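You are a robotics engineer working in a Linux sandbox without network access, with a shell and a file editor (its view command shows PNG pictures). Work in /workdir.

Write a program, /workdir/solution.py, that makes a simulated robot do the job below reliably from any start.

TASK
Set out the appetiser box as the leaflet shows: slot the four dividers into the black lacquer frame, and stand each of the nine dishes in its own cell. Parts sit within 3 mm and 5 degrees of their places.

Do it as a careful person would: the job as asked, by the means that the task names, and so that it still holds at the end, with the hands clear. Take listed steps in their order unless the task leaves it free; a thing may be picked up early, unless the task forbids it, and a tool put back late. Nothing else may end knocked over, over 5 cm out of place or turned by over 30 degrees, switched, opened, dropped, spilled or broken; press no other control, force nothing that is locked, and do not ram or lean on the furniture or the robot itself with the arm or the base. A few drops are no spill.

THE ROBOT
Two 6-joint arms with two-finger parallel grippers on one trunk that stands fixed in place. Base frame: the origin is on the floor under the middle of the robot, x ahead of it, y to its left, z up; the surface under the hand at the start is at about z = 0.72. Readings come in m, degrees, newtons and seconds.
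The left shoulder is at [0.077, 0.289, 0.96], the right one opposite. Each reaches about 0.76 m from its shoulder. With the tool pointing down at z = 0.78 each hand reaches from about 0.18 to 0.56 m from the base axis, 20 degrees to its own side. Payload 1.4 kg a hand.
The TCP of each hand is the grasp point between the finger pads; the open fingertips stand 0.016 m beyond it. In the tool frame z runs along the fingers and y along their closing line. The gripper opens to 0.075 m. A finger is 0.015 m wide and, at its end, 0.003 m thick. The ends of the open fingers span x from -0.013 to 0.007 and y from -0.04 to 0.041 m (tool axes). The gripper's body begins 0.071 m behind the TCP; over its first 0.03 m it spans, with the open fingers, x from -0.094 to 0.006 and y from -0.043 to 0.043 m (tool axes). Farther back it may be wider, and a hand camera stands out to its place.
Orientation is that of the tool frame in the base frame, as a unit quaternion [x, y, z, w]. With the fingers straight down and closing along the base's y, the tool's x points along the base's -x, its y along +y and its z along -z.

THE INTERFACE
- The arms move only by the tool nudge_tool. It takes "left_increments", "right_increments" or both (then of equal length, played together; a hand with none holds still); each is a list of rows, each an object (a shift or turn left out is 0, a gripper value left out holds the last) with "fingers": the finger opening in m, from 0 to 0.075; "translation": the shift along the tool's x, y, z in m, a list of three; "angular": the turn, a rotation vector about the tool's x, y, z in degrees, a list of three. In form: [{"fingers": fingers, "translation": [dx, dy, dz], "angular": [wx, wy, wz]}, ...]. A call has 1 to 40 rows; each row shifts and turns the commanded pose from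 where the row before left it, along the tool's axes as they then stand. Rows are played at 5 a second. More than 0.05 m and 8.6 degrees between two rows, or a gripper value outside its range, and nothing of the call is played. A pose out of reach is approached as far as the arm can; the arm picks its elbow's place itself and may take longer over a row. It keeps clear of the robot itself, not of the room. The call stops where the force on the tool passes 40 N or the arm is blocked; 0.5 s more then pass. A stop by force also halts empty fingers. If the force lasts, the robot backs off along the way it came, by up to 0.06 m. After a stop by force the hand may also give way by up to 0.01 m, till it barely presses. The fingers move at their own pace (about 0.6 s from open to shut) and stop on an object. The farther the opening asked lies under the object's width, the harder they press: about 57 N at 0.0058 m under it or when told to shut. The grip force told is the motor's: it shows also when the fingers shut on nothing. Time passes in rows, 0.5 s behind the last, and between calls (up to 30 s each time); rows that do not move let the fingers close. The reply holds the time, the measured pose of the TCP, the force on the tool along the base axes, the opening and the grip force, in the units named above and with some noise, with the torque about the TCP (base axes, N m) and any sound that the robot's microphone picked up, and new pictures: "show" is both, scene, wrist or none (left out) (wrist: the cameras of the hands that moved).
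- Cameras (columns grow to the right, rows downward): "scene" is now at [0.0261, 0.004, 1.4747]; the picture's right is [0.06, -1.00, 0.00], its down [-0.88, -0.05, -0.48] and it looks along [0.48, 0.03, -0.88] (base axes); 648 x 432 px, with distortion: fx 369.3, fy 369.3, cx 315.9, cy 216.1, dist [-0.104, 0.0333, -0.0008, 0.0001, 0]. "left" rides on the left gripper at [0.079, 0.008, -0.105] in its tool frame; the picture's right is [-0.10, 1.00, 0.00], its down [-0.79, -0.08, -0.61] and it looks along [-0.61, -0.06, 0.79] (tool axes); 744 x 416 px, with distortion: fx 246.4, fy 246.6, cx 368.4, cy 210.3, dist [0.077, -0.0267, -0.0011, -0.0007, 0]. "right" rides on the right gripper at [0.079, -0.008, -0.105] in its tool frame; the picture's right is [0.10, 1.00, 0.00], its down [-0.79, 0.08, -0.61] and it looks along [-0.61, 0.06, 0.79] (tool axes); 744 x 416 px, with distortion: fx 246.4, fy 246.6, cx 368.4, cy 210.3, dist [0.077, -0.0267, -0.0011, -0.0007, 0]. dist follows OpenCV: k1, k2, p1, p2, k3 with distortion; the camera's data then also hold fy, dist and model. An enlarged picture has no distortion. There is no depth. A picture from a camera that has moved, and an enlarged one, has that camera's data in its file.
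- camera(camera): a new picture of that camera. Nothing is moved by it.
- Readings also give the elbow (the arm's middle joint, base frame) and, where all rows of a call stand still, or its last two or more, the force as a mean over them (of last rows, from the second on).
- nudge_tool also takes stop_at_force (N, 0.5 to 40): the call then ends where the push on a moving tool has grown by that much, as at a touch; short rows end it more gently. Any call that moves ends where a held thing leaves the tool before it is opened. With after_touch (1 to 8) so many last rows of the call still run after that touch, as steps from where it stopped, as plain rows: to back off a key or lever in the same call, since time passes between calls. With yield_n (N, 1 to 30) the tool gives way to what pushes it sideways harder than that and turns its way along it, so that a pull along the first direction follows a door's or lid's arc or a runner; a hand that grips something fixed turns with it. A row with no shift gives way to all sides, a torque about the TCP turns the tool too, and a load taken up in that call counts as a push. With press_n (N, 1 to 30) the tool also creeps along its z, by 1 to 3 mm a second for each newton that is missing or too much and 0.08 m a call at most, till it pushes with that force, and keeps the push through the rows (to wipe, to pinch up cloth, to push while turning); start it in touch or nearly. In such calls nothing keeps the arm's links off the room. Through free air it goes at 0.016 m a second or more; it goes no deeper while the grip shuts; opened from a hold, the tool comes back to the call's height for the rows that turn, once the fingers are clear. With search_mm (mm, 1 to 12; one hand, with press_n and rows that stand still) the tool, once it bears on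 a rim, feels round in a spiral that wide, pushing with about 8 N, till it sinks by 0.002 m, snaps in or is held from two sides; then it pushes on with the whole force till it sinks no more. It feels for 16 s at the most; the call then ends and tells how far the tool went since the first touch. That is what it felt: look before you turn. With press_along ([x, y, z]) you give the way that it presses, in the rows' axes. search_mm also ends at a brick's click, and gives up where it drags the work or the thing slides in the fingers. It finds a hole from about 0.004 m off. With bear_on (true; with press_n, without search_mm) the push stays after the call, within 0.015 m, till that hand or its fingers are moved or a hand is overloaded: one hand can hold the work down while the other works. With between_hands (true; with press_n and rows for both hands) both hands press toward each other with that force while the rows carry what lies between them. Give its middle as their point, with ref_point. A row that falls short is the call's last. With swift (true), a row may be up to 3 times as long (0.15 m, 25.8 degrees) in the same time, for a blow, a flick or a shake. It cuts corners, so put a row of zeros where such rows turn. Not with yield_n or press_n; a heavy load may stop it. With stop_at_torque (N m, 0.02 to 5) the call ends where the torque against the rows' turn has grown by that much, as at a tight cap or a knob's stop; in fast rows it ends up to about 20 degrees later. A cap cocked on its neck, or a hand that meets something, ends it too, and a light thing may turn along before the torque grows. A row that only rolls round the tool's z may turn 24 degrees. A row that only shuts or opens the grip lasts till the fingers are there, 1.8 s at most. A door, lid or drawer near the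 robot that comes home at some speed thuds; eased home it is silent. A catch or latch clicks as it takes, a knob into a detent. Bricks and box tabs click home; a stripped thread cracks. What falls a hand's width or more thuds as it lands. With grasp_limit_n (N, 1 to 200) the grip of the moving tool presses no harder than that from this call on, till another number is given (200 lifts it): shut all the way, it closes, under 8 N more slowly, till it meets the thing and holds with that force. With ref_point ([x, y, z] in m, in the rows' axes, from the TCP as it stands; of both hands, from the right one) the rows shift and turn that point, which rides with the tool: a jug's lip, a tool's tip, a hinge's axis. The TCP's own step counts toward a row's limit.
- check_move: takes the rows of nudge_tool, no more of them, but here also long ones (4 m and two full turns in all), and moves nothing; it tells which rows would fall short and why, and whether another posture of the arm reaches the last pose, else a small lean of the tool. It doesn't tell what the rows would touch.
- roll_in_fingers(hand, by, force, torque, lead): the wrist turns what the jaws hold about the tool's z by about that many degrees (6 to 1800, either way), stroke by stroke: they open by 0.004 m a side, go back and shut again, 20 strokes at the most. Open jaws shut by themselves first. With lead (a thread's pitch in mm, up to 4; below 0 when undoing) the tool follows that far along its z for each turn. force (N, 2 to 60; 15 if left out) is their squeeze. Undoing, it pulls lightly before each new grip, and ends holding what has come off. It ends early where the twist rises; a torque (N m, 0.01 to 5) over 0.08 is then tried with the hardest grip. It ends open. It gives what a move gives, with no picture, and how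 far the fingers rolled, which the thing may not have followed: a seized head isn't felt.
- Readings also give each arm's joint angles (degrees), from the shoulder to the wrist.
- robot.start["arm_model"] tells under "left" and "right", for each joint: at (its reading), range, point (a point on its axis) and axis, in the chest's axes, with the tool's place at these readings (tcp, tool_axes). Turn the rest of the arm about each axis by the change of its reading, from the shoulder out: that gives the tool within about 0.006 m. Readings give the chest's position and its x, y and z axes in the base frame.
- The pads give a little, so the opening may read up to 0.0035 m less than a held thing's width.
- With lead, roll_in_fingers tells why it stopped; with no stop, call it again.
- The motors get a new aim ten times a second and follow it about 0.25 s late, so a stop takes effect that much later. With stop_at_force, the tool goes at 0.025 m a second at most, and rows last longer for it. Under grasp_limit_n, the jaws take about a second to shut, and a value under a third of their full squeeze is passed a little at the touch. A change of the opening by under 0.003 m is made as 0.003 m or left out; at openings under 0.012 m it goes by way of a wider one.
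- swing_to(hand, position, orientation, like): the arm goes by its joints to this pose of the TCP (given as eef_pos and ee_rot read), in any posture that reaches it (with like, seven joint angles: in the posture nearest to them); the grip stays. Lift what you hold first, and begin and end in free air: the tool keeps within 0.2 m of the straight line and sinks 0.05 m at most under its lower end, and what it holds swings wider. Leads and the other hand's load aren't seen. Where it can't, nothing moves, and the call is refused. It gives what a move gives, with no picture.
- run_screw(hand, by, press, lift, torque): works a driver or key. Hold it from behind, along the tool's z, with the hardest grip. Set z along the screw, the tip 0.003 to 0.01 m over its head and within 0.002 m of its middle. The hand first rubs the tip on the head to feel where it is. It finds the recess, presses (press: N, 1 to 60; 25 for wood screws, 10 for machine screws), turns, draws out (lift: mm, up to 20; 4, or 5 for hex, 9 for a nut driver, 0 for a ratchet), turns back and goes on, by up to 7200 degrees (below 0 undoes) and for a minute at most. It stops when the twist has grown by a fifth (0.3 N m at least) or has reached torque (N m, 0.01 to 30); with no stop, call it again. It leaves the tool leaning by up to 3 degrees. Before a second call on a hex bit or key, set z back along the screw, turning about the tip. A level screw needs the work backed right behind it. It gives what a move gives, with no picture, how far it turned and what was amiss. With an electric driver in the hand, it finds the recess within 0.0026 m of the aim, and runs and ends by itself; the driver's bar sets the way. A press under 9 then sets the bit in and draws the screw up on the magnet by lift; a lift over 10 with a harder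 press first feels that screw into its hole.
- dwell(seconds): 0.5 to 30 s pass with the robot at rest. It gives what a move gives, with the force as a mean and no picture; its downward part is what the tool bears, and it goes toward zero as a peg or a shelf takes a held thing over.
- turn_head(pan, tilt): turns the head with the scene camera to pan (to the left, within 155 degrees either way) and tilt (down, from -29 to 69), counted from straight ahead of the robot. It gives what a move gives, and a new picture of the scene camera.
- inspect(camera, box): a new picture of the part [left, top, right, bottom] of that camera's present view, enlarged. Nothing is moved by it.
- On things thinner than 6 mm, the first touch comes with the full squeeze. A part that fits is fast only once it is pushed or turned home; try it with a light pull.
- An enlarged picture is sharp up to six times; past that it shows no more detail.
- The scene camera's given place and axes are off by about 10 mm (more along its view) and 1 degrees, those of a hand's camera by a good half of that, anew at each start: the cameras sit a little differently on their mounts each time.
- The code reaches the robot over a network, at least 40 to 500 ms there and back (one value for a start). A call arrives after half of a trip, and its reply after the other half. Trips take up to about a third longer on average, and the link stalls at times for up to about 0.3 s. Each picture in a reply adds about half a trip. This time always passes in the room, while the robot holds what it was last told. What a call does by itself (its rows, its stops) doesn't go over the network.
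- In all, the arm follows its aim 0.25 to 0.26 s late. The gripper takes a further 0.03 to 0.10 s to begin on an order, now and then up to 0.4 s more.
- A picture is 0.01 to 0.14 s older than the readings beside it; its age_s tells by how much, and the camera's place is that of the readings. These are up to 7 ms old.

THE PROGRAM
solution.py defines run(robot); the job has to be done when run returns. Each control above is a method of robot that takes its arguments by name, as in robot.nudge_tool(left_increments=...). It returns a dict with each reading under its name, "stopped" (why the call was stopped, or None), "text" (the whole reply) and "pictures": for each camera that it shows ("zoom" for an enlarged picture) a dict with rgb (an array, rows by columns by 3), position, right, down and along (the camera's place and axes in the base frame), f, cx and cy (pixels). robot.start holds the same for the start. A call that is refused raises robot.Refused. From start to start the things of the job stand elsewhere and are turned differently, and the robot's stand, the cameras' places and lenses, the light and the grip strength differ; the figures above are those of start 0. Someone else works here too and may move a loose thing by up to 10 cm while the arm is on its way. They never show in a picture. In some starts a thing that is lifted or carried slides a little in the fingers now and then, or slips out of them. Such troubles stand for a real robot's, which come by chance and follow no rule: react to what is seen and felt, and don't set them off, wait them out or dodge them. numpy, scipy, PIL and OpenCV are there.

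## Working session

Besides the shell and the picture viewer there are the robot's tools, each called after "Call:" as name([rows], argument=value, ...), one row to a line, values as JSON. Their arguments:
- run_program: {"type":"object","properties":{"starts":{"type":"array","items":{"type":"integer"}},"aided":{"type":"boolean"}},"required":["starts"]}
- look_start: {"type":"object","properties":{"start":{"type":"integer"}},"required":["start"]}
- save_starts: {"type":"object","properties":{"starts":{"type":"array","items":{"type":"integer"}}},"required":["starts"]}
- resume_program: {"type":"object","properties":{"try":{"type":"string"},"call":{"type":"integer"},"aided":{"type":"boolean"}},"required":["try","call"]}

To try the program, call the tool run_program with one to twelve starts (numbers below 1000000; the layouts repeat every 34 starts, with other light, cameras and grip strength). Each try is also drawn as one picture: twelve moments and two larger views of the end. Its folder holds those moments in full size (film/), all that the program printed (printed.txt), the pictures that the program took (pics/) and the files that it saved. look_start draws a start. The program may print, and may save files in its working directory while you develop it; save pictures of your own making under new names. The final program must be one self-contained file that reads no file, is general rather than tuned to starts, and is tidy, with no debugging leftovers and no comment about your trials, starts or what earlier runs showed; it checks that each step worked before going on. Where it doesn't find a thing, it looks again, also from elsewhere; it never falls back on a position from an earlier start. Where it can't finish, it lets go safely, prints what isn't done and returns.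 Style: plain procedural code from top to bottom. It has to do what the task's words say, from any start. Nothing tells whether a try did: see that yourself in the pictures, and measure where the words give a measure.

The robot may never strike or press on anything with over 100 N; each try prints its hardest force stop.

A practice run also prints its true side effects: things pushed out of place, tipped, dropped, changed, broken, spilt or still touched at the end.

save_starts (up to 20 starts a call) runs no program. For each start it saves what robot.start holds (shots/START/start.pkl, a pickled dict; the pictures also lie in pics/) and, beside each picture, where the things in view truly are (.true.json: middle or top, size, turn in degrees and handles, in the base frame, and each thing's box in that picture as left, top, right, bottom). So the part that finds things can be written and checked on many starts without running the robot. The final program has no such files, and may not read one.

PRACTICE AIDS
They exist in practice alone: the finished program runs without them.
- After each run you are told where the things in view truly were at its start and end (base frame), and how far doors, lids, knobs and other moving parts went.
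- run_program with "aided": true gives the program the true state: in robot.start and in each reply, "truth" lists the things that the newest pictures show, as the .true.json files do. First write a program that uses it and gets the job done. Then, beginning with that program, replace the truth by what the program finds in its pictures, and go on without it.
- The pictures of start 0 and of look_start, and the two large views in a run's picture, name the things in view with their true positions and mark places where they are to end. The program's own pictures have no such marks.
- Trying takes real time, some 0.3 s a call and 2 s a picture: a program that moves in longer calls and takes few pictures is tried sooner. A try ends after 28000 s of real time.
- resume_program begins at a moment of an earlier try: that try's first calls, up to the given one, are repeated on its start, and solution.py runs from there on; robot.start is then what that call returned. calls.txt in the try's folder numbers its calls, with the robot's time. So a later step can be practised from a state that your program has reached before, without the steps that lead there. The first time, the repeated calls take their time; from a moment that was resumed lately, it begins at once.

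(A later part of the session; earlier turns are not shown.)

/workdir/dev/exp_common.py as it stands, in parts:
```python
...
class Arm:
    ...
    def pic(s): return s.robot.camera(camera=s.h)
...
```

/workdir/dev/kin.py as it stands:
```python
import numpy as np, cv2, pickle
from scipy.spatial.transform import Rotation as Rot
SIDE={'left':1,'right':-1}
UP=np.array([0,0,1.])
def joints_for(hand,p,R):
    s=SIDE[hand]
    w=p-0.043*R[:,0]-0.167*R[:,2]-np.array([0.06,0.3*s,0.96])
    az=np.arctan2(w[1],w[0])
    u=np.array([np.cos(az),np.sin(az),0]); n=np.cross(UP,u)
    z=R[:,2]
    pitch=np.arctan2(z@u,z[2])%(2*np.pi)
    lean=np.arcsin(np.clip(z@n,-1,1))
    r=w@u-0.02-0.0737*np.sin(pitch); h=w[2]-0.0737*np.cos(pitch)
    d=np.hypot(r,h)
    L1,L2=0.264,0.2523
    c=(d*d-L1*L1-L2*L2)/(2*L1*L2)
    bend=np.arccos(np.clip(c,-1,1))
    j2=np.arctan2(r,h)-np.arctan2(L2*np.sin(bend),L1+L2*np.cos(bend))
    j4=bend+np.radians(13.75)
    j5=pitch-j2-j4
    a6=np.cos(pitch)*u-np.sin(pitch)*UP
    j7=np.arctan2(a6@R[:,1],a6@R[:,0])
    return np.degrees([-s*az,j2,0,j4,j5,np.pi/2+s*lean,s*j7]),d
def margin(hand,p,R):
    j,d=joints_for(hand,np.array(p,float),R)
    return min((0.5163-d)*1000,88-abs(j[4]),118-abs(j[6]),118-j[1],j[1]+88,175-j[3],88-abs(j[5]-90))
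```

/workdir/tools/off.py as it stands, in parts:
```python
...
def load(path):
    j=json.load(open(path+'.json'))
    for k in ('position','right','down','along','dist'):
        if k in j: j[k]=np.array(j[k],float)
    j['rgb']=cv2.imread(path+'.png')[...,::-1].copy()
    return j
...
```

Call:
run_program(starts=[2,3,9,22], aided=true)

```text
start 2: the program ran to its end; ended at 72 s after 109 calls; force stops 0; side effects: none; picture: runs/009_start2/film.png
truly, at the start (base frame, m): lacquer frame middle [0.45, -0.031, 0.735], turned -86.0 degrees; red divider middle [0.39, 0.298, 0.735], turned 0.0 degrees; pale divider middle [0.39, 0.246, 0.735], turned 0.0 degrees; red divider middle [0.39, 0.194, 0.735], turned 0.0 degrees; pale divider middle [0.39, 0.142, 0.735], turned 0.0 degrees; edamame dish middle [0.608, -0.342, 0.742], turned 167.0 degrees; tofu dish middle [0.505, -0.355, 0.742], turned 154.0 degrees; pumpkin dish middle [0.486, -0.21, 0.742], turned 71.0 degrees; black bean dish middle [0.386, -0.283, 0.742], turned 103.0 degrees; radish dish middle [0.342, -0.37, 0.742], turned 106.0 degrees; roe dish middle [0.247, -0.154, 0.742], turned 110.0 degrees; omelette dish middle [0.231, -0.393, 0.742], turned 145.0 degrees; cucumber dish middle [0.257, -0.299, 0.742], turned -105.0 degrees; plum dish middle [0.336, -0.498, 0.742], turned -51.0 degrees
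truly, at the end (base frame, m): lacquer frame middle [0.45, -0.031, 0.735], turned -86.0 degrees; red divider middle [0.39, 0.298, 0.735], turned 0.0 degrees; pale divider middle [0.39, 0.246, 0.735], turned 0.0 degrees; red divider middle [0.39, 0.194, 0.735], turned 0.0 degrees; pale divider middle [0.39, 0.142, 0.735], turned 0.0 degrees; edamame dish middle [0.608, -0.342, 0.742], turned 167.0 degrees; tofu dish middle [0.505, -0.355, 0.742], turned 154.0 degrees; pumpkin dish middle [0.486, -0.21, 0.742], turned 71.0 degrees; black bean dish middle [0.386, -0.283, 0.742], turned 103.0 degrees; radish dish middle [0.342, -0.37, 0.742], turned 106.0 degrees; roe dish middle [0.247, -0.154, 0.742], turned 110.0 degrees; omelette dish middle [0.231, -0.393, 0.742], turned 145.0 degrees; cucumber dish middle [0.257, -0.299, 0.742], turned -105.0 degrees; plum dish middle [0.336, -0.498, 0.742], turned -51.0 degrees; sushi boat leaflet middle [0.38, 0.741, 0.873], turned 180.0 degrees

start 3: the program ran to its end; ended at 80 s after 109 calls; force stops 0; side effects: none; picture: runs/009_start3/film.png
truly, at the start (base frame, m): lacquer frame middle [0.356, 0.024, 0.735], turned -15.0 degrees; red divider middle [0.39, 0.348, 0.735], turned 0.0 degrees; pale divider middle [0.39, 0.296, 0.735], turned 0.0 degrees; red divider middle [0.39, 0.244, 0.735], turned 0.0 degrees; pale divider middle [0.39, 0.192, 0.735], turned 0.0 degrees; edamame dish middle [0.575, -0.077, 0.742], turned -57.0 degrees; tofu dish middle [0.676, -0.253, 0.742], turned 12.0 degrees; pumpkin dish middle [0.53, -0.478, 0.742], turned 60.0 degrees; black bean dish middle [0.39, -0.291, 0.742], turned 86.0 degrees; radish dish middle [0.281, -0.164, 0.742], turned -99.0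 degrees; roe dish middle [0.471, -0.197, 0.742], turned -113.0 degrees; omelette dish middle [0.4, -0.428, 0.742], turned 102.0 degrees; cucumber dish middle [0.572, -0.301, 0.742], turned 122.0 degrees; plum dish middle [0.285, -0.364, 0.742], turned -103.0 degrees
truly, at the end (base frame, m): lacquer frame middle [0.356, 0.024, 0.735], turned -15.0 degrees; red divider middle [0.39, 0.348, 0.735], turned 0.0 degrees; pale divider middle [0.39, 0.296, 0.735], turned 0.0 degrees; red divider middle [0.39, 0.244, 0.735], turned 0.0 degrees; pale divider middle [0.39, 0.192, 0.735], turned 0.0 degrees; edamame dish middle [0.575, -0.077, 0.742], turned -57.0 degrees; tofu dish middle [0.676, -0.253, 0.742], turned 12.0 degrees; pumpkin dish middle [0.53, -0.478, 0.742], turned 60.0 degrees; black bean dish middle [0.39, -0.291, 0.742], turned 86.0 degrees; radish dish middle [0.281, -0.164, 0.742], turned -99.0 degrees; roe dish middle [0.471, -0.197, 0.742], turned -113.0 degrees; omelette dish middle [0.4, -0.428, 0.742], turned 102.0 degrees; cucumber dish middle [0.572, -0.301, 0.742], turned 122.0 degrees; plum dish middle [0.285, -0.364, 0.742], turned -103.0 degrees; sushi boat leaflet middle [0.38, 0.791, 0.873], turned 180.0 degrees; lantern leaflet middle [0.33, -0.811, 0.873], turned 0.0 degrees

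start 9: the program ran to its end; ended at 80 s after 109 calls; force stops 0; side effects: none; picture: runs/009_start9/film.png
truly, at the start (base frame, m): lacquer frame middle [0.445, -0.043, 0.735], turned 75.0 degrees; red divider middle [0.49, 0.298, 0.735], turned 0.0 degrees; pale divider middle [0.49, 0.246, 0.735], turned 0.0 degrees; red divider middle [0.49, 0.194, 0.735], turned 0.0 degrees; pale divider middle [0.49, 0.142, 0.735], turned 0.0 degrees; edamame dish middle [0.345, -0.337, 0.742], turned -175.0 degrees; tofu dish middle [0.662, -0.16, 0.742], turned 65.0 degrees; pumpkin dish middle [0.393, -0.246, 0.742], turned -150.0 degrees; black bean dish middle [0.552, -0.462, 0.742], turned -118.0 degrees; radish dish middle [0.309, -0.483, 0.742], turned 23.0 degrees; roe dish middle [0.652, -0.339, 0.742], turned 113.0 degrees; omelette dish middle [0.434, -0.486, 0.742], turned -23.0 degrees; cucumber dish middle [0.561, -0.276, 0.742], turned 83.0 degrees; plum dish middle [0.493, -0.373, 0.742], turned -162.0 degrees; sushi boat leaflet middle [0.48, 0.741, 0.873], turned 180.0 degrees
truly, at the end (base frame, m): lacquer frame middle [0.445, -0.043, 0.735], turned 75.0 degrees; red divider middle [0.49, 0.298, 0.735], turned 0.0 degrees; pale divider middle [0.49, 0.246, 0.735], turned 0.0 degrees; red divider middle [0.49, 0.194, 0.735], turned 0.0 degrees; pale divider middle [0.49, 0.142, 0.735], turned 0.0 degrees; edamame dish middle [0.345, -0.337, 0.742], turned -175.0 degrees; tofu dish middle [0.662, -0.16, 0.742], turned 65.0 degrees; pumpkin dish middle [0.393, -0.246, 0.742], turned -150.0 degrees; black bean dish middle [0.552, -0.462, 0.742], turned -118.0 degrees; radish dish middle [0.309, -0.483, 0.742], turned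 23.0 degrees; roe dish middle [0.652, -0.339, 0.742], turned 113.0 degrees; omelette dish middle [0.434, -0.486, 0.742], turned -23.0 degrees; cucumber dish middle [0.561, -0.276, 0.742], turned 83.0 degrees; plum dish middle [0.493, -0.373, 0.742], turned -162.0 degrees; sushi boat leaflet middle [0.48, 0.741, 0.873], turned 180.0 degrees

start 22: the program ran to its end; ended at 88 s after 109 calls; force stops 0; side effects: none; picture: runs/009_start22/film.png
truly, at the start (base frame, m): lacquer frame middle [0.467, -0.026, 0.735], turned 94.0 degrees; red divider middle [0.44, 0.298, 0.735], turned 0.0 degrees; pale divider middle [0.44, 0.246, 0.735], turned 0.0 degrees; red divider middle [0.44, 0.194, 0.735], turned 0.0 degrees; pale divider middle [0.44, 0.142, 0.735], turned 0.0 degrees; edamame dish middle [0.281, -0.341, 0.742], turned -7.0 degrees; tofu dish middle [0.555, -0.207, 0.742], turned 112.0 degrees; pumpkin dish middle [0.438, -0.24, 0.742], turned -11.0 degrees; black bean dish middle [0.409, -0.539, 0.742], turned 64.0 degrees; radish dish middle [0.664, -0.325, 0.742], turned -62.0 degrees; roe dish middle [0.632, -0.503, 0.742], turned 159.0 degrees; omelette dish middle [0.514, -0.374, 0.742], turned -1.0 degrees; cucumber dish middle [0.277, -0.169, 0.742], turned -53.0 degrees; plum dish middle [0.425, -0.366, 0.742], turned -77.0 degrees; sushi boat leaflet middle [0.43, 0.741, 0.873], turned 180.0 degrees
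truly, at the end (base frame, m): lacquer frame middle [0.467, -0.026, 0.735], turned 94.0 degrees; red divider middle [0.44, 0.298, 0.735], turned 0.0 degrees; pale divider middle [0.44, 0.246, 0.735], turned 0.0 degrees; red divider middle [0.44, 0.194, 0.735], turned 0.0 degrees; pale divider middle [0.44, 0.142, 0.735], turned 0.0 degrees; edamame dish middle [0.281, -0.341, 0.742], turned -7.0 degrees; tofu dish middle [0.555, -0.207, 0.742], turned 112.0 degrees; pumpkin dish middle [0.438, -0.24, 0.742], turned -11.0 degrees; black bean dish middle [0.409, -0.539, 0.742], turned 64.0 degrees; radish dish middle [0.664, -0.325, 0.742], turned -62.0 degrees; roe dish middle [0.632, -0.503, 0.742], turned 159.0 degrees; omelette dish middle [0.514, -0.374, 0.742], turned -1.0 degrees; cucumber dish middle [0.277, -0.169, 0.742], turned -53.0 degrees; plum dish middle [0.425, -0.366, 0.742], turned -77.0 degrees; sushi boat leaflet middle [0.43, 0.741, 0.873], turned 180.0 degrees
```

```bash
ls /workdir/runs
```

```text
002_start1
004_start0
005_start0
006_start2
007_start4
008_start4
009_start2
009_start22
009_start3
009_start9
```

```bash
cd /workdir; cat > dev/vis0.py <<'E'
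import numpy as np, cv2
from scipy.spatial.transform import Rotation as Rot
TABLE=0.72
def placed(p=(0,0,0),R=None):
    T=np.eye(4); T[:3,3]=p
    if R is not None: T[:3,:3]=R
    return T
def yawed(deg): return Rot.from_euler('z',deg,degrees=True).as_matrix()
def twist(v): return placed(v[:3],Rot.from_rotvec(v[3:]).as_matrix())
def untwist(T): return np.r_[T[:3,3],Rot.from_matrix(T[:3,:3]).as_rotvec()]
def apply(T,X): return np.asarray(X)@T[:3,:3].T+T[:3,3]
inv=np.linalg.inv
def make_view(pic):
    v=dict(pic)
    v['T']=placed(pic['position'],Rot.from_matrix(np.array([pic['right'],pic['down'],pic['along']]).T).as_matrix())
    v['tone']=np.sqrt(pic['rgb'].astype(np.float32)+4)
    return v
def project(view,X):
    z=np.maximum(X[...,2],1e-3); x=X[...,0]/z; y=X[...,1]/z
    if view.get('dist') is not None:
        k1,k2,p1,p2,_=view['dist']; r2=np.minimum(x*x+y*y,3.2); s=1+k1*r2+k2*r2*r2
        x,y=x*s+2*p1*x*y+p2*(r2+2*x*x),y*s+p1*(r2+2*y*y)+2*p2*x*y
    return np.stack([view['f']*x+view['cx'],view.get('fy',view['f'])*y+view['cy']],-1)
def sample(img,uv): return cv2.remap(img,uv[...,0].astype(np.float32),uv[...,1].astype(np.float32),cv2.INTER_LINEAR,borderMode=cv2.BORDER_REPLICATE)
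def frame_edges(eye):
    s=np.linspace(-0.113,0.113,60); P=[];D=[]
    for k in range(4):
        Rk=yawed(90*k); z=0.0 if eye@Rk[:,0]>0.117 else 0.03
        P.append(np.c_[np.full_like(s,0.117),s,np.full_like(s,z)]@Rk.T); D.append(np.tile(Rk[:,1],(len(s),1)))
    return np.vstack(P),np.vstack(D)
def fit(view,T,cov,mask,spans=(45,20,8,3,2)):
    rng=np.random.default_rng(0)
    T0=T; W=inv(cov); grey=view['tone'].mean(2); H,Wd=grey.shape
    for span in spans:
        P,D=frame_edges(inv(T)[:3,3])
        uv=project(view,apply(T,P)); t=project(view,apply(T,P+1e-4*D))-uv; t/=np.linalg.norm(t,axis=1)[:,None]+1e-12
        n=np.c_[-t[:,1],t[:,0]]
        ok=(apply(T,P)[:,2]>0.02)&(uv>3).all(1)&(uv<[Wd-4,H-4]).all(1)
        P,uv,n=P[ok],uv[ok],n[ok]
        J=np.stack([((project(view,apply(T@twist(e*1e-5),P))-uv)*n).sum(1)/1e-5 for e in np.eye(6)],1)
        o=np.arange(-span,span+.01,0.25 if span<10 else 0.5)
        pts=uv[:,None]+o[None,:,None]*n[:,None]
        g=cv2.GaussianBlur(grey,(0,0),0.7)
        d=sample(g,pts+n[:,None])-sample(g,pts-n[:,None])
        d*=(sample(mask,pts)==0)&(pts>1).all(2)&(pts<[Wd-2,H-2]).all(2)
        S=np.tanh(np.maximum(d,0)/2.5).astype(np.float32)
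        r0=untwist(inv(T0)@T)
        if span>10:
            mu=np.zeros(6); C=cov*(span/spans[0])**2
            for blur in (span/6,span/9,span/13,span/20,span/30):
                Sb=cv2.GaussianBlur(S,(0,1),blur/0.5)
                V=rng.multivariate_normal(mu,C,1500)
                idx=np.clip(np.round((V@J.T+span)/0.5).astype(int),0,len(o)-1)
                sc=Sb[np.arange(len(P)),idx].sum(1)/Sb.max()-0.5*np.einsum('ij,jk,ik->i',V+r0,W,V+r0)
                best=V[np.argsort(-sc)[:60]]; mu=best.mean(0); C=np.cov(best.T)*1.3
            T=T@twist(mu); continue
        k=(d*np.exp(-0.5*(o/span)**2)).argmax(1); k=np.clip(k,1,len(o)-2); i=np.arange(len(P))
        a,b,c=d[i,k-1],d[i,k],d[i,k+1]
        off=o[k]+0.25*np.clip(0.5*(a-c)/np.minimum(a-2*b+c,-1e-6),-1,1); w0=S[i,k]**2*(b>0.6)
        v=np.zeros(6)
        for it in range(8):
            r=off-J@v; w=w0/(1+(r/max(0.35,span/4/(it+1)))**2)**2/0.8**2
            A=J.T@(J*w[:,None]); v=np.linalg.solve(A+W,J.T@(w*off)-W@r0)
        T=T@twist(v)
    seen=(sample(mask,uv[None])[0]==0)
    return T,A,((np.abs(r)<0.7)&(w0>0.2)).sum(),seen.sum()
E
cat > tmp/t.py <<'E'
exec(open('dev/vis0.py').read())
import pickle
np.set_printoptions(precision=2,suppress=True,linewidth=170)
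M=np.zeros((416,744),np.uint8)
cv2.fillPoly(M,[np.array(x) for x in ([(285,165),(325,165),(325,330),(130,350),(130,300)],[(420,160),(455,160),(620,290),(620,360),(415,360)],[(130,290),(620,290),(620,416),(130,416)])],1)
out={}
for s in (2,3,9,22):
    F,am,log=pickle.load(open(f'runs/009_start{s}/log.pkl','rb'))
    FT=placed([*F['centre'][:2],0.72],yawed(F['yaw'])); out[s]=[]; q=[]
    for h,tag,r,p,R in log:
        v=make_view(r['pictures'][h]); T0=inv(v['T'])@FT
        G=np.stack([untwist(inv(T0)@twist(e*1e-5)@T0)/1e-5 for e in np.eye(6)],1)
        cov=G@np.diag([0.012]*3+[0.06]*3)**2@G.T
        T,A,n,m=fit(v,T0,cov,M)
        C=FT@inv(T); q.append(f'{n}/{m}')
        out[s].append((h,tag,{k:x for k,x in r.items() if k!='pictures'},v['T'],T,A,n,m))
    print(s,' '.join(q))
    out[s]=(FT,am,out[s])
pickle.dump(out,open('tmp/cal.pkl','wb'))
E
time python3 tmp/t.py
```

```text
2 100/128 125/136 118/138 137/148 149/161 92/118 110/151 136/149 97/131 119/159 118/117 142/150 116/118 134/137 134/137 128/132 124/125 133/137 137/138 136/138 133/139 130/135 125/125 130/135 108/131 132/136 88/113 136/162 112/137 125/126 96/104 146/146 134/157 133/143 143/152 129/129 139/138 112/130 135/135 132/148 136/152 126/149 143/153 132/150 131/152 134/151 136/150 136/151 137/149 126/150 124/150 132/150
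3 95/130 122/145 135/144 122/149 112/121 113/123 111/114 129/151 118/143 136/172 109/108 104/108 133/134 92/145 99/142 94/144 95/146 98/143 98/143 93/143 95/147 94/142 97/144 99/146 98/147 95/145 98/104 142/143 102/153 121/136 93/158 98/140 132/134 90/99 116/168 123/122 113/145 129/157 113/119 103/142 105/144 101/139 106/143 101/141 116/141 105/141 117/144 105/144 113/141 101/142 109/143 102/144
9 139/147 120/135 130/162 134/144 159/160 101/102 128/149 125/140 103/112 128/143 124/124 146/146 136/162 134/134 139/138 134/137 130/138 135/135 138/137 134/135 134/134 135/137 136/136 136/136 137/136 138/138 126/152 134/171 130/130 146/153 109/111 124/124 144/157 145/144 127/169 118/118 142/156 113/113 122/130 128/158 139/160 130/157 134/160 133/158 137/159 135/160 127/153 133/160 138/158 138/159 106/158 132/157
22 107/114 128/132 111/146 167/167 108/111 131/151 127/147 116/128 115/157 157/158 109/112 131/135 119/129 118/130 117/130 121/132 119/133 122/132 119/133 121/132 120/132 119/131 118/133 120/132 124/133 120/134 127/127 114/117 142/151 132/138 124/141 125/125 120/136 97/121 120/130 131/155 107/107 121/164 95/118 104/112 103/109 106/112 102/110 105/112 106/113 104/111 105/111 104/111 105/111 105/111 104/109 104/111
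real	0m9.652s
user	0m18.572s
sys	0m0.471s
```

```bash
cd /workdir; cat > tmp/t2.py <<'E'
exec(open('dev/vis0.py').read()+open('dev/kin.py').read())
from scipy.optimize import least_squares
np.set_printoptions(precision=2,suppress=True,linewidth=190)
out=pickle.load(open('tmp/cal.pkl','rb'))
def axes(am,q):
    T=placed([0,0,0.96]); res=[]
    for i in (0,1,3,4,5,6):
        a=np.array(am['axis'][i]); a/=np.linalg.norm(a); p=np.array(am['point'][i])
        res.append((apply(T,p),T[:3,:3]@a))
        R=Rot.from_rotvec(a*np.radians(q[i]-am['at'][i])).as_matrix(); T=T@placed(p-R@p,R)
    return res,apply(T,am['tcp'])
def turn(p,a,ang):
    R=Rot.from_rotvec(a*ang).as_matrix(); return placed(p-R@p,R)
def grav(ax,tcp):
    P=[x[0] for x in ax]; masses=[(1,(P[1]+P[2])/2,1.4),(2,(P[2]+P[3])/2,1.0),(3,P[3],0.4),(4,P[5],0.4),(5,(P[5]*0.6+tcp*0.4),0.8)]
    return np.array([sum(np.cross(c-ax[i][0],[0,0,-9.8*m])@ax[i][1] for j,c,m in masses if j>=i) for i in range(6)])
for s,(FT,am,log) in out.items():
    D=[]
    for h,tag,r,Tc,T,A,n,m in log:
        ax,tcp=axes(am[h],r[h+'_joint angles']); D.append((h,tag,ax,grav(ax,tcp),Tc,T,np.linalg.cholesky(inv(inv(A+np.eye(6))+np.diag([3e-4]*3+[1e-3]*3)**2)).T,placed(r[h+'_eef_pos'],Rot.from_quat(r[h+'_ee_rot']).as_matrix())))
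    for name,sig in (('offs',[0.06]*6+[0.004]*3+[0.01]*3+[1e-6]*6+[1e-6]*6),('offs+sag',[0.06]*6+[0.004]*3+[0.01]*3+[0.02]*6+[1e-6]*6),('offs+sag+base',[0.06]*6+[0.004]*3+[0.01]*3+[0.02]*6+[0.005]*3+[0.01]*3)):
        sig=np.array(sig*2+[0.0005,0.0005,0.006])
        def pred(x,d):
            h,tag,ax,g,Tc,T,L,Tt=d; y=x[:24] if h=='left' else x[24:48]
            E=twist(y[18:24])
            for i in range(6): E=E@turn(*ax[i],y[i]+y[12+i]*g[i])
            return E@Tc@twist(y[6:12]),FT@twist([x[48],x[49],0,0,0,x[50]])
        def res(z):
            x=z*sig; o=[]
            for d in D:
                C,F=pred(x,d); o.append(d[6]@untwist(inv(d[5])@inv(C)@F)*(1 if d[1]=='far' else 0.3))
            return np.r_[np.concatenate(o),z]
        z=least_squares(res,np.zeros(51),loss='soft_l1',f_scale=2,max_nfev=15).x; x=z*sig
        E=[]
        for d in D:
            C,F=pred(x,d); Cm=F@inv(d[5]); off=inv(d[4])@d[7]
            E.append(np.r_[((Cm@off)[:3,3]-(C@off)[:3,3])*1000,np.degrees(Rot.from_matrix(Cm[:3,:3]@C[:3,:3].T).as_rotvec())])
        E=np.array(E); far=np.array([d[1]=='far' for d in D])
        print(s,name,'med abs',np.median(np.abs(E[far]),0),'near sd',E[14:26].std(0),E[40:52].std(0))
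        if name=='offs+sag':
            for y in (x[:24],x[24:48]): print('    dq',np.degrees(y[:6]),'mount',y[6:9]*1000,np.degrees(y[9:12]),'sag',np.degrees(y[12:18]))
            if s==9: print(E[:26])
E
time python3 tmp/t2.py
```

```text
Traceback (most recent call last):
  File "/workdir/tmp/t2.py", line 20, in <module>
    ax,tcp=axes(am[h],r[h+'_joint angles']); D.append((h,tag,ax,grav(ax,tcp),Tc,T,np.linalg.cholesky(inv(inv(A+np.eye(6))+np.diag([3e-4]*3+[1e-3]*3)**2)).T,placed(r[h+'_eef_pos'],Rot.from_quat(r[h+'_ee_rot']).as_matrix())))
                      ~^^^^^^^^^^^^^^^^^^^
KeyError: 'left_joint angles'

real	0m0.351s
user	0m0.483s
sys	0m0.045s
```

```bash
cd /workdir; python3 - <<'E'
s=open('tmp/t2.py').read()
s=s.replace("ax,tcp=axes(am[h],r[h+'_joint angles'])","Tt=Tc@inv(MOUNT[h]); ax,tcp=axes(am[h],joints_for(h,Tt[:3,3],Tt[:3,:3])[0])").replace("placed(r[h+'_eef_pos'],Rot.from_quat(r[h+'_ee_rot']).as_matrix())))","Tt))")
s=s.replace("def axes(","""MOUNT={}
for h in SIDE:
    V=[]
    for k in range(38):
        d=pickle.load(open(f'shots/{k}/start.pkl','rb')); V.append(untwist(inv(placed(d[h+'_eef_pos'],Rot.from_quat(d[h+'_ee_rot']).as_matrix()))@make_view(d['pictures'][h])['T']))
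    V=np.array(V); MOUNT[h]=twist(V.mean(0)); print(h,V.mean(0).round(5).tolist(),V.std(0)*1000)
print(out[2][2][0][2].keys())
def axes(""")
open('tmp/t2.py','w').write(s)
E
time python3 tmp/t2.py
```

```text
left [0.0797, 0.00791, -0.10604, -0.49631, -0.54728, 1.60111] [0.43 0.17 0.32 1.51 1.26 1.17]
right [0.07975, -0.00663, -0.1041, -0.53318, -0.48379, 1.41589] [0.39 0.19 0.39 1.53 1.57 1.14]
dict_keys(['stopped', 'taken', 'truth'])
2 offs med abs [2.27 1.69 0.88 0.37 0.71 0.15] near sd [1.48 1.32 3.79 0.09 0.26 0.11] [1.48 0.76 3.74 0.75 0.58 0.25]
2 offs+sag med abs [2.2  1.73 0.84 0.23 0.63 0.14] near sd [1.49 1.34 3.82 0.09 0.26 0.11] [1.49 0.78 3.76 0.76 0.58 0.24]
    dq [ 0.67  2.08 -8.42 -0.19  3.2  -0.81] mount [ 0.15  9.21 -5.87] [-0.49 -0.17 -0.1 ] sag [ 0.   -0.09  1.66 -1.29 -0.81  0.49]
    dq [-0.36  2.04 -0.74 -1.92  0.74  0.3 ] mount [-6.46  9.18 -9.47] [-1.39 -0.07  0.23] sag [-0.   -0.06  0.42 -2.4  -2.34  0.85]
2 offs+sag+base med abs [2.18 1.78 0.96 0.29 0.55 0.14] near sd [1.49 1.32 3.83 0.09 0.26 0.11] [1.49 0.76 3.76 0.76 0.58 0.24]
3 offs med abs [2.04 1.79 0.75 0.51 0.34 0.14] near sd [0.55 0.62 0.28 0.1  0.05 0.1 ] [0.99 0.94 0.68 0.26 0.2  0.13]
3 offs+sag med abs [2.05 1.64 0.82 0.41 0.3  0.14] near sd [0.56 0.62 0.29 0.1  0.05 0.1 ] [0.98 0.93 0.7  0.26 0.2  0.13]
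    dq [-1.01 -0.16  1.89 -1.34 -0.77  2.71] mount [-0.64 -2.44 -5.34] [-1.16 -0.19 -0.21] sag [ 0.    0.03  0.01 -0.25 -0.73 -0.01]
    dq [-0.23 -1.9  -0.58 -3.83  0.05 -2.06] mount [ 4.6  -2.4  -3.91] [-0.76 -0.61 -0.81] sag [ 0.    0.13  0.72 -1.25 -0.09  0.01]
3 offs+sag+base med abs [2.31 1.9  0.67 0.42 0.36 0.15] near sd [0.58 0.6  0.29 0.1  0.05 0.11] [0.99 0.99 0.7  0.26 0.2  0.13]
9 offs med abs [2.84 1.36 1.28 0.3  0.28 0.16] near sd [1.25 0.81 0.56 0.14 0.24 0.15] [2.46 3.14 2.47 0.25 0.33 0.21]
9 offs+sag med abs [2.5  1.83 0.9  0.23 0.55 0.15] near sd [1.23 0.84 0.53 0.15 0.24 0.15] [2.31 3.03 2.47 0.26 0.32 0.21]
    dq [ 0.61  1.61 -1.56  2.32  2.89 -6.2 ] mount [ 3.86 -1.69 -0.77] [0.03 0.2  0.15] sag [-0.   -0.05 -0.03  0.88 -0.38 -0.02]
    dq [ 0.6  -7.07  1.62 -3.13  0.38  1.97] mount [-1.47 -1.71 -9.52] [-0.36 -0.31 -0.07] sag [0.   0.3  0.38 0.49 1.43 0.  ]
[[ -6.19   1.16   6.79   0.29   0.95  -0.1 ]
 [ -7.46   1.83   7.51   0.44   0.41   0.29]
 [-10.21   5.02   5.23  -0.26  -1.52   0.26]
 [  0.26  -0.65   0.39   0.05   0.11  -0.17]
 [  1.89   0.24  -0.38  -0.03   0.55   0.3 ]
 [  2.43  -0.9   -1.12  -0.03   0.72   0.  ]
 [ -7.62  -0.6    5.76   0.22   0.63  -0.17]
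 [ -1.84  -1.19   1.82   0.19  -0.4    0.  ]
 [  1.44  -1.83  -0.59  -0.     0.14  -0.17]
 [  2.22  -1.12  -0.93   0.19   0.9   -0.05]
 [  2.05  -1.19  -0.76   0.66   0.22   0.21]
 [  2.08  -0.21  -0.24   0.12   0.82   0.1 ]
 [  1.42  -0.71   0.23   0.53  -0.01  -0.08]
 [  4.19  -1.33   0.17   0.22   0.48   0.25]
 [  2.42  -2.48   0.21   0.15   0.66  -0.03]
 [  3.05   0.08  -1.07   0.3    0.45   0.17]
 [ -0.36  -0.11  -1.44  -0.22  -0.24  -0.23]
 [  4.09  -1.26   0.07   0.23   0.65   0.2 ]
 [  3.98  -0.75   0.06   0.22   0.47   0.18]
 [  3.42  -0.78  -0.43   0.34   0.55   0.14]
 [  1.47  -0.73  -0.53   0.25   0.53   0.08]
 [  3.14  -0.53  -1.03   0.26   0.42   0.14]
 [  4.14  -0.01  -0.28   0.23   0.72   0.28]
 [  2.06  -2.3   -0.87   0.38   0.67  -0.05]
 [  2.28  -1.13  -1.07   0.34   0.38   0.03]
 [  2.23  -2.11  -0.05   0.14   0.46  -0.16]]
9 offs+sag+base med abs [2.54 1.32 0.65 0.23 0.35 0.15] near sd [1.24 0.84 0.54 0.15 0.24 0.15] [2.31 3.01 2.47 0.26 0.32 0.21]
22 offs med abs [1.55 2.03 0.95 0.3  0.21 0.11] near sd [0.72 0.86 0.51 0.08 0.05 0.11] [0.65 0.69 0.4  0.06 0.07 0.1 ]
22 offs+sag med abs [1.17 2.11 0.76 0.43 0.22 0.13] near sd [0.73 0.86 0.49 0.08 0.04 0.11] [0.66 0.7  0.42 0.06 0.08 0.1 ]
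    dq [-0.66  5.98 -2.68  1.41 -0.83 -0.34] mount [-2.81  0.61 -0.25] [-1.34  0.41  0.52] sag [-0.   -0.31 -0.14  0.35  0.86  3.05]
    dq [ 0.45  0.78 -1.12 -3.91  1.29 -2.14] mount [ 0.8   7.27 -0.05] [-1.    0.07 -0.08] sag [ 0.   -0.    0.45 -1.63 -0.81  0.56]
22 offs+sag+base med abs [1.33 1.82 0.58 0.44 0.36 0.12] near sd [0.78 0.9  0.46 0.08 0.05 0.11] [0.66 0.69 0.41 0.06 0.07 0.1 ]
real	0m54.172s
user	1m9.369s
sys	0m0.151s
```

```bash
cd /workdir; python3 - <<'E'
import cv2,numpy as np
a=cv2.imread('runs/006_start2/pics/039_left.png')
c=cv2.resize(a[150:416,130:630],None,fx=2.6,fy=2.6,interpolation=cv2.INTER_CUBIC)
for x in range(150,630,50):
    cv2.line(c,(int((x-130+.5)*2.6),0),(int((x-130+.5)*2.6),8),(0,255,255),1); cv2.putText(c,str(x),(int((x-130)*2.6)-12,22),0,0.45,(0,0,255),1)
for y in range(175,416,25):
    cv2.line(c,(0,int((y-150+.5)*2.6)),(8,int((y-150+.5)*2.6)),(0,255,255),1); cv2.putText(c,str(y),(10,int((y-150)*2.6)+5),0,0.45,(0,0,255),1)
cv2.imwrite('tmp/a.png',c)
E
```

```text
(no output)
```

View /workdir/tmp/a.png

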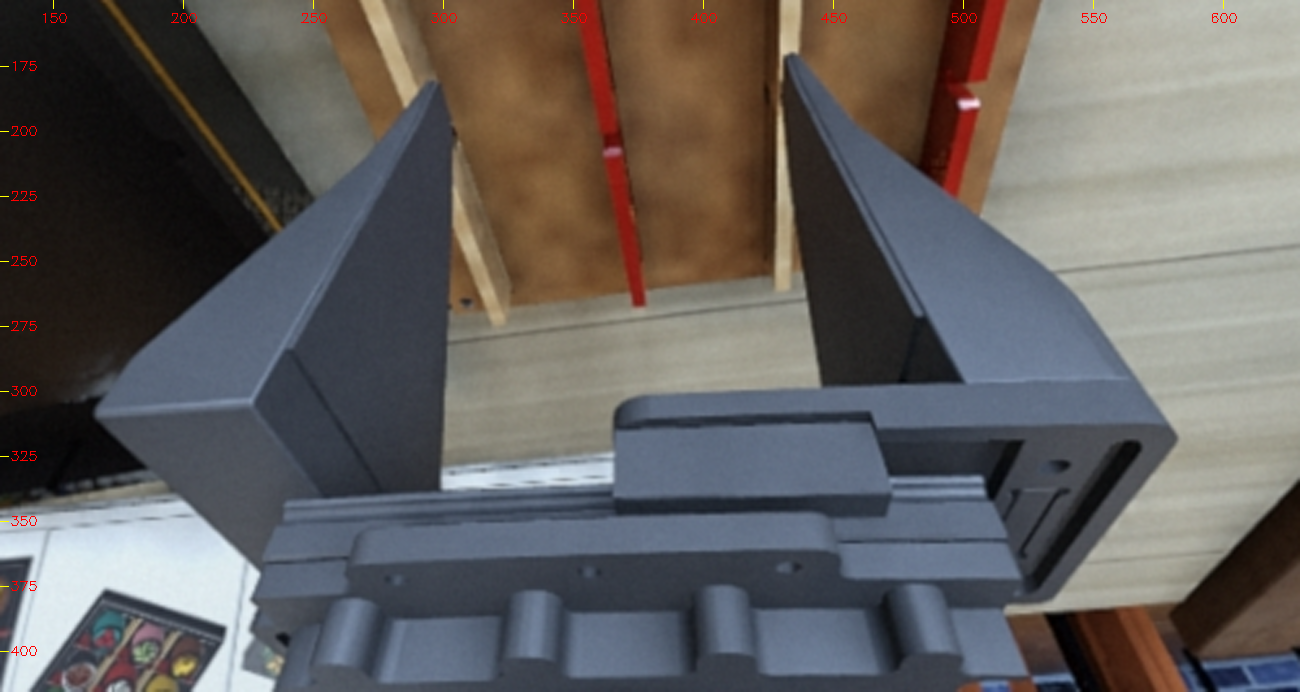

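```bash
cd /workdir; cat > dev/p1_base.py <<'E'
"""Sets out the appetiser box: four dividers into the frame, nine dishes into their cells.

Poses are 4x4 matrices in the base frame, lengths are metres, angles are degrees.
The arms' readings are several degrees off, so every picture of the frame also
refines a small error model of the arms and cameras, and all fine moves are
steered by what the hand's own camera sees.
"""
from types import SimpleNamespace

import cv2
import numpy as np
from numpy.linalg import inv, norm
from scipy.optimize import linear_sum_assignment
from scipy.spatial.transform import Rotation

# ---------------------------------------------------------------- the parts

TABLE = 0.72
FRAME_HALF, FRAME_INNER, FRAME_TOP, FRAME_FLOOR = 0.117, 0.108, 0.030, 0.006
GROOVE = 0.03667
BAR_HALF, BAR_THICK, BAR_HEIGHT = 0.1115, 0.005, 0.022
DISH_RADIUS, DISH_RIM = 0.026, 0.040

# ---------------------------------------------------------------- geometry

UP = np.array([0.0, 0.0, 1.0])
FINGERS_DOWN = np.diag([-1.0, 1.0, -1.0])
SIDE = {"left": 1, "right": -1}


def pose(position=(0, 0, 0), rotation=None):
    T = np.eye(4)
    T[:3, 3] = position
    if rotation is not None:
        T[:3, :3] = rotation
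    return T


def turned(yaw=0.0, tilt=0.0, roll=0.0):
    return Rotation.from_euler("ZYX", [yaw, -tilt, roll], degrees=True).as_matrix()


def tool_pose(position, yaw=0.0, tilt=0.0, roll=0.0):
    """Fingers down, camera facing along yaw; a positive tilt swings the fingers that way."""
    return pose(position, turned(yaw, tilt, roll) @ FINGERS_DOWN)


def tool_angles(T):
    return Rotation.from_matrix(T[:3, :3] @ FINGERS_DOWN).as_euler("ZYX", degrees=True) * [1, -1, 1]


def heading(vector):
    return float(np.degrees(np.arctan2(vector[1], vector[0])))


def wrapped(angle, period=360.0):
    return (angle + period / 2) % period - period / 2


def shifted(T, shift):
    return pose(shift) @ T


def twist(v):
    return pose(v[:3], cv2.Rodrigues(np.array(v[3:], float))[0])


def untwist(T):
    return np.r_[T[:3, 3], Rotation.from_matrix(T[:3, :3]).as_rotvec()]


def apply(T, points):
    return np.asarray(points) @ T[:3, :3].T + T[:3, 3]


def spread(shift, angle):
    """Covariance of a pose from its standard deviations along and about its own axes."""
    return np.diag(np.r_[np.broadcast_to(shift, 3), np.radians(np.broadcast_to(angle, 3))] ** 2)


# ---------------------------------------------------------------- the arms

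UPPER_ARM, FOREARM, ELBOW_BEND = 0.264, 0.2523, 13.75


def arm_posture(hand, T):
    """Joint angles, spare reach, and a point and axis of each joint, for a tool pose."""
    side = SIDE[hand]
    base = np.array([0.06, 0.3 * side, 0.96])
    wrist = apply(T, [-0.043, 0.0, -0.167])
    swing = heading(wrist - base)
    out, across = turned(swing)[:, 0], turned(swing)[:, 1]
    pitch = np.arctan2(T[:3, 2] @ out, T[2, 2]) % (2 * np.pi)
    shoulder = base + 0.02 * out
    knuckle = wrist - 0.0737 * (np.sin(pitch) * out + np.cos(pitch) * UP)
    span = norm(knuckle - shoulder)
    bend = np.arccos(np.clip((span**2 - UPPER_ARM**2 - FOREARM**2) / (2 * UPPER_ARM * FOREARM), -1, 1))
    lift = np.arctan2((knuckle - shoulder) @ out, knuckle[2] - shoulder[2])
    lift -= np.arctan2(FOREARM * np.sin(bend), UPPER_ARM + FOREARM * np.cos(bend))
    elbow = shoulder + UPPER_ARM * (np.sin(lift) * out + np.cos(lift) * UP)
    lean_axis = np.cos(pitch) * out - np.sin(pitch) * UP
    angles = np.degrees([lift, bend, pitch - lift - bend, np.arcsin(np.clip(T[:3, 2] @ across, -1, 1)),
                         np.arctan2(lean_axis @ T[:3, 1], lean_axis @ T[:3, 0])])
    angles += [0, ELBOW_BEND, -ELBOW_BEND, 0, 0]
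    joints = [(base, UP), (shoulder, across), (elbow, across), (knuckle, across),
              (wrist, lean_axis), (wrist, T[:3, 2])]
    return angles, UPPER_ARM + FOREARM - span, joints


def leeway(hand, T):
    """Millimetres of spare reach or degrees of spare joint travel, whichever is less."""
    (lift, bend, nod, lean, roll), spare, _ = arm_posture(hand, T)
    return min(1000 * spare, 118 - lift, lift + 60, 165 - bend, 88 - abs(nod), 80 - abs(lean), 118 - abs(roll))


# ---------------------------------------------------------------- the error model

OFFSETS = {"left": slice(0, 6), "right": slice(6, 12)}
PLAY = {"left": slice(12, 18), "right": slice(18, 24)}
MOUNT = {"left": slice(24, 30), "right": slice(30, 36), "scene": slice(36, 42)}
FRAME = slice(42, 45)
PLAY_SIZE = np.radians([0.35, 0.3, 0.35, 0.5, 0.4, 0.4])


def first_belief():
    """Joint offsets, joint play, camera mounts and the frame's x, y and turn, with their covariance."""
    offsets = np.radians([1.0, 2.0, 2.0, 3.0, 3.0, 3.5])
    mount = np.r_[[0.004] * 3, np.radians([0.6] * 3)]
    head = np.r_[0.010, 0.010, 0.015, np.radians([1.0] * 3)]
    sizes = np.r_[offsets, offsets, PLAY_SIZE, PLAY_SIZE, mount, mount, head, 1.0, 1.0, 1.0]
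    return np.zeros(len(sizes)), np.diag(sizes**2)


def true_tool(state, hand, reading):
    T = np.eye(4)
    for (point, axis), error in zip(arm_posture(hand, reading)[2], state[OFFSETS[hand]] + state[PLAY[hand]]):
        turn = cv2.Rodrigues(axis * error)[0]
        T = T @ pose(point - turn @ point, turn)
    return T @ reading


def reading_for(bot, hand, goal):
    """The pose to command so that the tool truly comes to the goal."""
    reading = goal
    for _ in range(4):
        reading = reading @ inv(true_tool(bot.state, hand, reading)) @ goal
    return reading


def true_camera(bot, state, view):
    T = view.pose
    if view.camera in SIDE:
        mount = bot.mount[view.camera]
        T = true_tool(state, view.camera, T @ inv(mount)) @ mount
    return T @ twist(state[MOUNT[view.camera]])


def camera_on_tool(bot, state, hand):
    return bot.mount[hand] @ twist(state[MOUNT[hand]])


def frame_pose(state):
    x, y, turn = state[FRAME]
    return pose([x, y, TABLE], turned(np.degrees(turn)))


def slopes(predict, state):
    """A predicted pose, and how it changes with each entry of the state."""
    T = predict(state)
    back = inv(T)
    return T, np.array([untwist(back @ predict(state + 1e-6 * e)) / 1e-6 for e in np.eye(len(state))]).T


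def loosen(bot, part, sizes, keep=0.0):
    """Forgets what is known of a part of the state, but for the share that is kept."""
    bot.cov[part, :] *= keep
    bot.cov[:, part] *= keep
    bot.cov[part, part] += (1 - keep**2) * np.diag(np.square(sizes))


def learn(bot, predict, fit):
    """Iterated Kalman update of the state from a pose fitted in a picture."""
    noise = inv(fit.weight + inv(spread(1.0, 90))) + spread(0.00015, 0.04)
    state = bot.state
    for _ in range(3):
        T, H = slopes(predict, state)
        gain = bot.cov @ H.T @ inv(H @ bot.cov @ H.T + noise)
        state = bot.state + gain @ (untwist(inv(T) @ fit.pose) + H @ (state - bot.state))
    keep = np.eye(len(state)) - gain @ H
    bot.state, bot.cov = state, keep @ bot.cov @ keep.T + gain @ noise @ gain.T


E
cat > dev/p2_move.py <<'E'
# ---------------------------------------------------------------- moving

class Trouble(Exception):
    """A step did not work out."""


def read_pose(reply, hand):
    return pose(reply[hand + "_eef_pos"], Rotation.from_quat(reply[hand + "_ee_rot"]).as_matrix())


def tool_now(bot, hand):
    return true_tool(bot.state, hand, read_pose(bot.reply, hand))


def opening(bot, hand):
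    return bot.reply[hand + "_width"]


def can_reach(bot, hand, goal, spare=5.0):
    return leeway(hand, reading_for(bot, hand, goal)) >= spare


def line_between(start, end, step, turn=7.0):
    """Poses along a straight line, with yaw, tilt and roll changing evenly."""
    a, b = tool_angles(start), tool_angles(end)
    count = int(max(1, np.ceil(norm(end[:3, 3] - start[:3, 3]) / step), np.ceil(np.abs(b - a).sum() / turn)))
    return [tool_pose(start[:3, 3] + (end[:3, 3] - start[:3, 3]) * i / count, *(a + (b - a) * i / count))
            for i in range(1, count + 1)]


def play(bot, hand, commands, fingers=None, **options):
    """Sends commanded poses as rows; tells whether all of them ran."""
    for first in range(0, len(commands), 40):
        rows, last = [], bot.command[hand]
        for command in commands[first:first + 40]:
            step = untwist(inv(last) @ command)
            rows.append({"translation": step[:3].tolist(), "angular": np.degrees(step[3:]).tolist()})
            last = command
        if fingers is not None:
            rows[0]["fingers"] = float(fingers)
        bot.reply = bot.robot.nudge_tool(**{hand + "_increments": rows}, **options)
        bot.command[hand] = last
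        if bot.reply["stopped"]:
            bot.command[hand] = read_pose(bot.reply, hand)
            return False
    return True


def move(bot, hand, *goals, step=0.03, fingers=None, **options):
    """Takes the tool along straight lines through true poses."""
    commands = [bot.command[hand]]
    for goal in goals:
        commands += line_between(commands[-1], reading_for(bot, hand, goal), step)
    return play(bot, hand, commands[1:], fingers, **options)


def grip(bot, hand, width, **options):
    play(bot, hand, [bot.command[hand]], width, **options)
    return opening(bot, hand)


E
cat > dev/p3_see.py <<'E'
# ---------------------------------------------------------------- pictures

def make_view(picture, camera):
    axes = Rotation.from_matrix(np.array([picture["right"], picture["down"], picture["along"]]).T)
    return SimpleNamespace(
        camera=camera, pose=pose(picture["position"], axes.as_matrix()), rgb=picture["rgb"],
        tone=cv2.GaussianBlur(np.sqrt(picture["rgb"].astype(np.float32) + 4), (0, 0), 0.7),
        focal=np.array([picture["f"], picture.get("fy", picture["f"])]),
        centre=np.array([picture["cx"], picture["cy"]]), dist=picture.get("dist"),
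        size=np.array(picture["rgb"].shape[1::-1]), hidden=np.zeros(picture["rgb"].shape[:2], np.uint8))


def project(view, points):
    """Pixels of points that are given in the camera's axes."""
    xy = points[..., :2] / np.maximum(points[..., 2:], 1e-3)
    if view.dist is not None:
        k1, k2, p1, p2 = view.dist[:4]
        x, y = np.clip(xy[..., 0], -2, 2), np.clip(xy[..., 1], -2, 2)
        r2 = np.minimum(x * x + y * y, 3.2)
        xy = xy * (1 + k1 * r2 + k2 * r2 * r2)[..., None] + np.stack(
            [2 * p1 * x * y + p2 * (r2 + 2 * x * x), p1 * (r2 + 2 * y * y) + 2 * p2 * x * y], -1)
    return xy * view.focal + view.centre


def sample(image, pixels):
    pixels = pixels.astype(np.float32)
    return cv2.remap(image, pixels[..., 0], pixels[..., 1], cv2.INTER_LINEAR, borderMode=cv2.BORDER_REPLICATE)


def is_clear(view, pixels):
    inside = (pixels > 2).all(-1) & (pixels < view.size - 3).all(-1)
    column, row = np.moveaxis(np.clip(np.round(pixels), 0, view.size - 1).astype(int), -1, 0)
    return inside & (view.hidden[row, column] == 0)


def hide(view, points, margin):
    """Marks the convex hull of points (camera's axes) as covered."""
    pixels = np.clip(project(view, points[points[:, 2] > 0.01]), -5000, 5000)
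    if len(pixels) > 2:
        hull = cv2.convexHull(np.round(pixels).astype(np.int32))
        cv2.fillConvexPoly(view.hidden, hull, 1)
        cv2.polylines(view.hidden, [hull], True, 1, int(2 * margin + 1))


def edge(start, end, count):
    """Points on a straight edge, each with the edge's direction."""
    start, end = np.array(start, float), np.array(end, float)
    points = start + ((np.arange(count) + 0.5) / count)[:, None] * (end - start)
    return np.hstack([points, np.tile((end - start) / norm(end - start), (count, 1))])


def edge_profiles(view, T, edges, tint, span):
    """For each model point in view: the contrast along its normal, and how the pose shifts it there.

    With a tint, contrast is the rise of that colour mix across the edge, from its left to its
    right; without one, any change of colour counts.
    """
    pixels = project(view, apply(T, edges[:, :3]))
    usable = (apply(T, edges[:, :3])[:, 2] > 0.02) & is_clear(view, pixels)
    points, along, pixels = edges[usable, :3], edges[usable, 3:], pixels[usable]
    steps = np.arange(-span, span + 0.01, 0.25 if span < 8 else 0.5)
    if not len(points):
        return steps, np.zeros((0, len(steps))), np.zeros((0, 6))
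    tangent = project(view, apply(T, points + 1e-5 * along)) - pixels
    normal = tangent[:, ::-1] * [-1, 1] / (norm(tangent, axis=1, keepdims=True) + 1e-12)
    slope = np.stack([((project(view, apply(T @ twist(1e-6 * e), points)) - pixels) * normal).sum(1) / 1e-6
                      for e in np.eye(6)], 1)
    line = pixels[:, None] + steps[None, :, None] * normal[:, None]
    change = sample(view.tone, line + normal[:, None]) - sample(view.tone, line - normal[:, None])
    contrast = norm(change, axis=2) / 1.5 if tint is None else np.maximum(change @ np.float32(tint), 0)
    return steps, contrast * is_clear(view, line), slope


def search_edges(view, T, edges, tint, cov, span):
    """Coarse stage: the likeliest pose near T, by drawing poses in ever narrower rounds."""
    steps, contrast, slope = edge_profiles(view, T, edges, tint, span)
    if len(slope) < 8:
        return T
    strength = np.tanh(contrast / 2.0).astype(np.float32)
    random, prior = np.random.default_rng(0), inv(cov)
    mean, width = np.zeros(6), cov
    for blur in span * np.array([0.16, 0.11, 0.08, 0.05, 0.035, 0.025]):
        soft = cv2.GaussianBlur(strength, (0, 1), max(blur, 0.6) / (steps[1] - steps[0]))
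        draws = random.multivariate_normal(mean, width, 1500, check_valid="ignore")
        index = np.round((draws @ slope.T + span) / (steps[1] - steps[0])).astype(int)
        score = (soft[np.arange(len(slope)), np.clip(index, 0, len(steps) - 1)].sum(1) / (soft.max() + 1e-6)
                 - 0.5 * ((draws @ prior) * draws).sum(1))
        best = draws[np.argsort(-score)[:50]]
        mean, width = best.mean(0), 1.3 * np.cov(best.T) + 1e-5 * cov
    return T @ twist(mean)


def fit_edges(views, guess, cov, outline, tint=None, coarse=(45, 18)):
    """Fits the pose of a thing in the camera's axes to pictures taken from one place.

    outline(eye) gives the thing's visible edges. The result holds the pose, the weight of the
    evidence for it, and how many of the edge points in view were found where the pose puts them.
    """
    T, prior = guess, inv(cov)
    for span in coarse:
        T = search_edges(views[0], T, outline(inv(T)[:3, 3]), tint, cov * (span / coarse[0]) ** 2, span)
    for span in (6, 3, 2):
        offsets, trust, rows = [], [], []
        for view in views:
            steps, contrast, slope = edge_profiles(view, T, outline(inv(T)[:3, 3]), tint, span)
            peak = np.clip((contrast * np.exp(-0.5 * (steps / span) ** 2)).argmax(1), 1, len(steps) - 2)
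            before, top, after = (contrast[np.arange(len(peak)), peak + i] for i in (-1, 0, 1))
            vertex = np.clip(0.5 * (before - after) / np.minimum(before - 2 * top + after, -1e-6), -2, 2)
            offsets.append(steps[peak] + 0.25 * vertex)
            trust.append(np.tanh(top / 1.5) ** 2 * (top > 0.35))
            rows.append(slope)
        offsets, trust, slope = np.concatenate(offsets), np.concatenate(trust), np.vstack(rows)
        drift, change = untwist(inv(guess) @ T), np.zeros(6)
        for round_ in range(8):
            miss = offsets - slope @ change
            weights = trust / (1 + (miss / max(0.5, span / 2 / (round_ + 1))) ** 2) ** 2 / 0.6**2
            weight = slope.T @ (slope * weights[:, None])
            change = np.linalg.solve(weight + prior, slope.T @ (weights * offsets) - prior @ drift)
        T = T @ twist(change)
    drift = untwist(inv(guess) @ T)
    found = int(((np.abs(miss) < 0.8) & (trust > 0.1)).sum())
    evidence = inv(weight + inv(spread(1.0, 90))) @ prior @ drift
    return SimpleNamespace(pose=T, weight=weight, found=found, share=found / max(len(miss), 1),
                           surprise=float(np.sqrt(drift @ prior @ drift)))


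E
sed -i '/evidence = inv(weight/d' dev/p3_see.py
cat > tmp/t.py <<'E'
exec(''.join(open(f'dev/{f}.py').read() for f in ('p1_base','p2_move','p3_see')))
import pickle
from scipy.optimize import least_squares
np.set_printoptions(precision=4,suppress=True,linewidth=170)
d=pickle.load(open('shots/2/start.pkl','rb')); v=make_view(d['pictures']['left'],'left'); M=inv(read_pose(d,'left'))@v.pose
px={-1:dict(A=(299,182),E=(295,181.6),F=(269,212),G=(179.7,287.4),B=(226.6,303.5),C=(303.2,197.8),D=(299.3,338)),1:dict(A=(432,170.8),E=(436.6,170.5),F=(458.5,196.6),G=(535.5,254.3),B=(500.8,296.6),C=(431.2,188),D=(445.5,298.5))}
for s in px:
    for k,u in px[s].items():
        r=least_squares(lambda x:project(v,np.r_[x,1.])-u,[0,0]).x; r=M[:3,:3]@np.r_[r,1]; c=M[:3,3]
        if k in 'ABCD': X=c+r*(s*0.0375-c[1])/r[1]
        else: X=c+r*(0.005-c[0])/r[0]
        print(s,k,X)
E
python3 tmp/t.py
```

```text
-1 A [ 0.0116 -0.0375  0.0127]
-1 E [ 0.005  -0.0446  0.025 ]
-1 F [ 0.005  -0.0512 -0.0043]
-1 G [ 0.005  -0.0707 -0.0479]
-1 B [ 0.0201 -0.0375 -0.0663]
-1 C [ 0.0017 -0.0375  0.0114]
-1 D [-0.0405 -0.0375 -0.0476]
1 A [0.0073 0.0375 0.0198]
1 E [0.005  0.0411 0.0237]
1 F [ 0.005   0.0459 -0.0039]
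1 G [ 0.005   0.0618 -0.0432]
1 B [ 0.017   0.0375 -0.067 ]
1 C [-0.0036  0.0375  0.0187]
1 D [-0.0431  0.0375 -0.0294]
```

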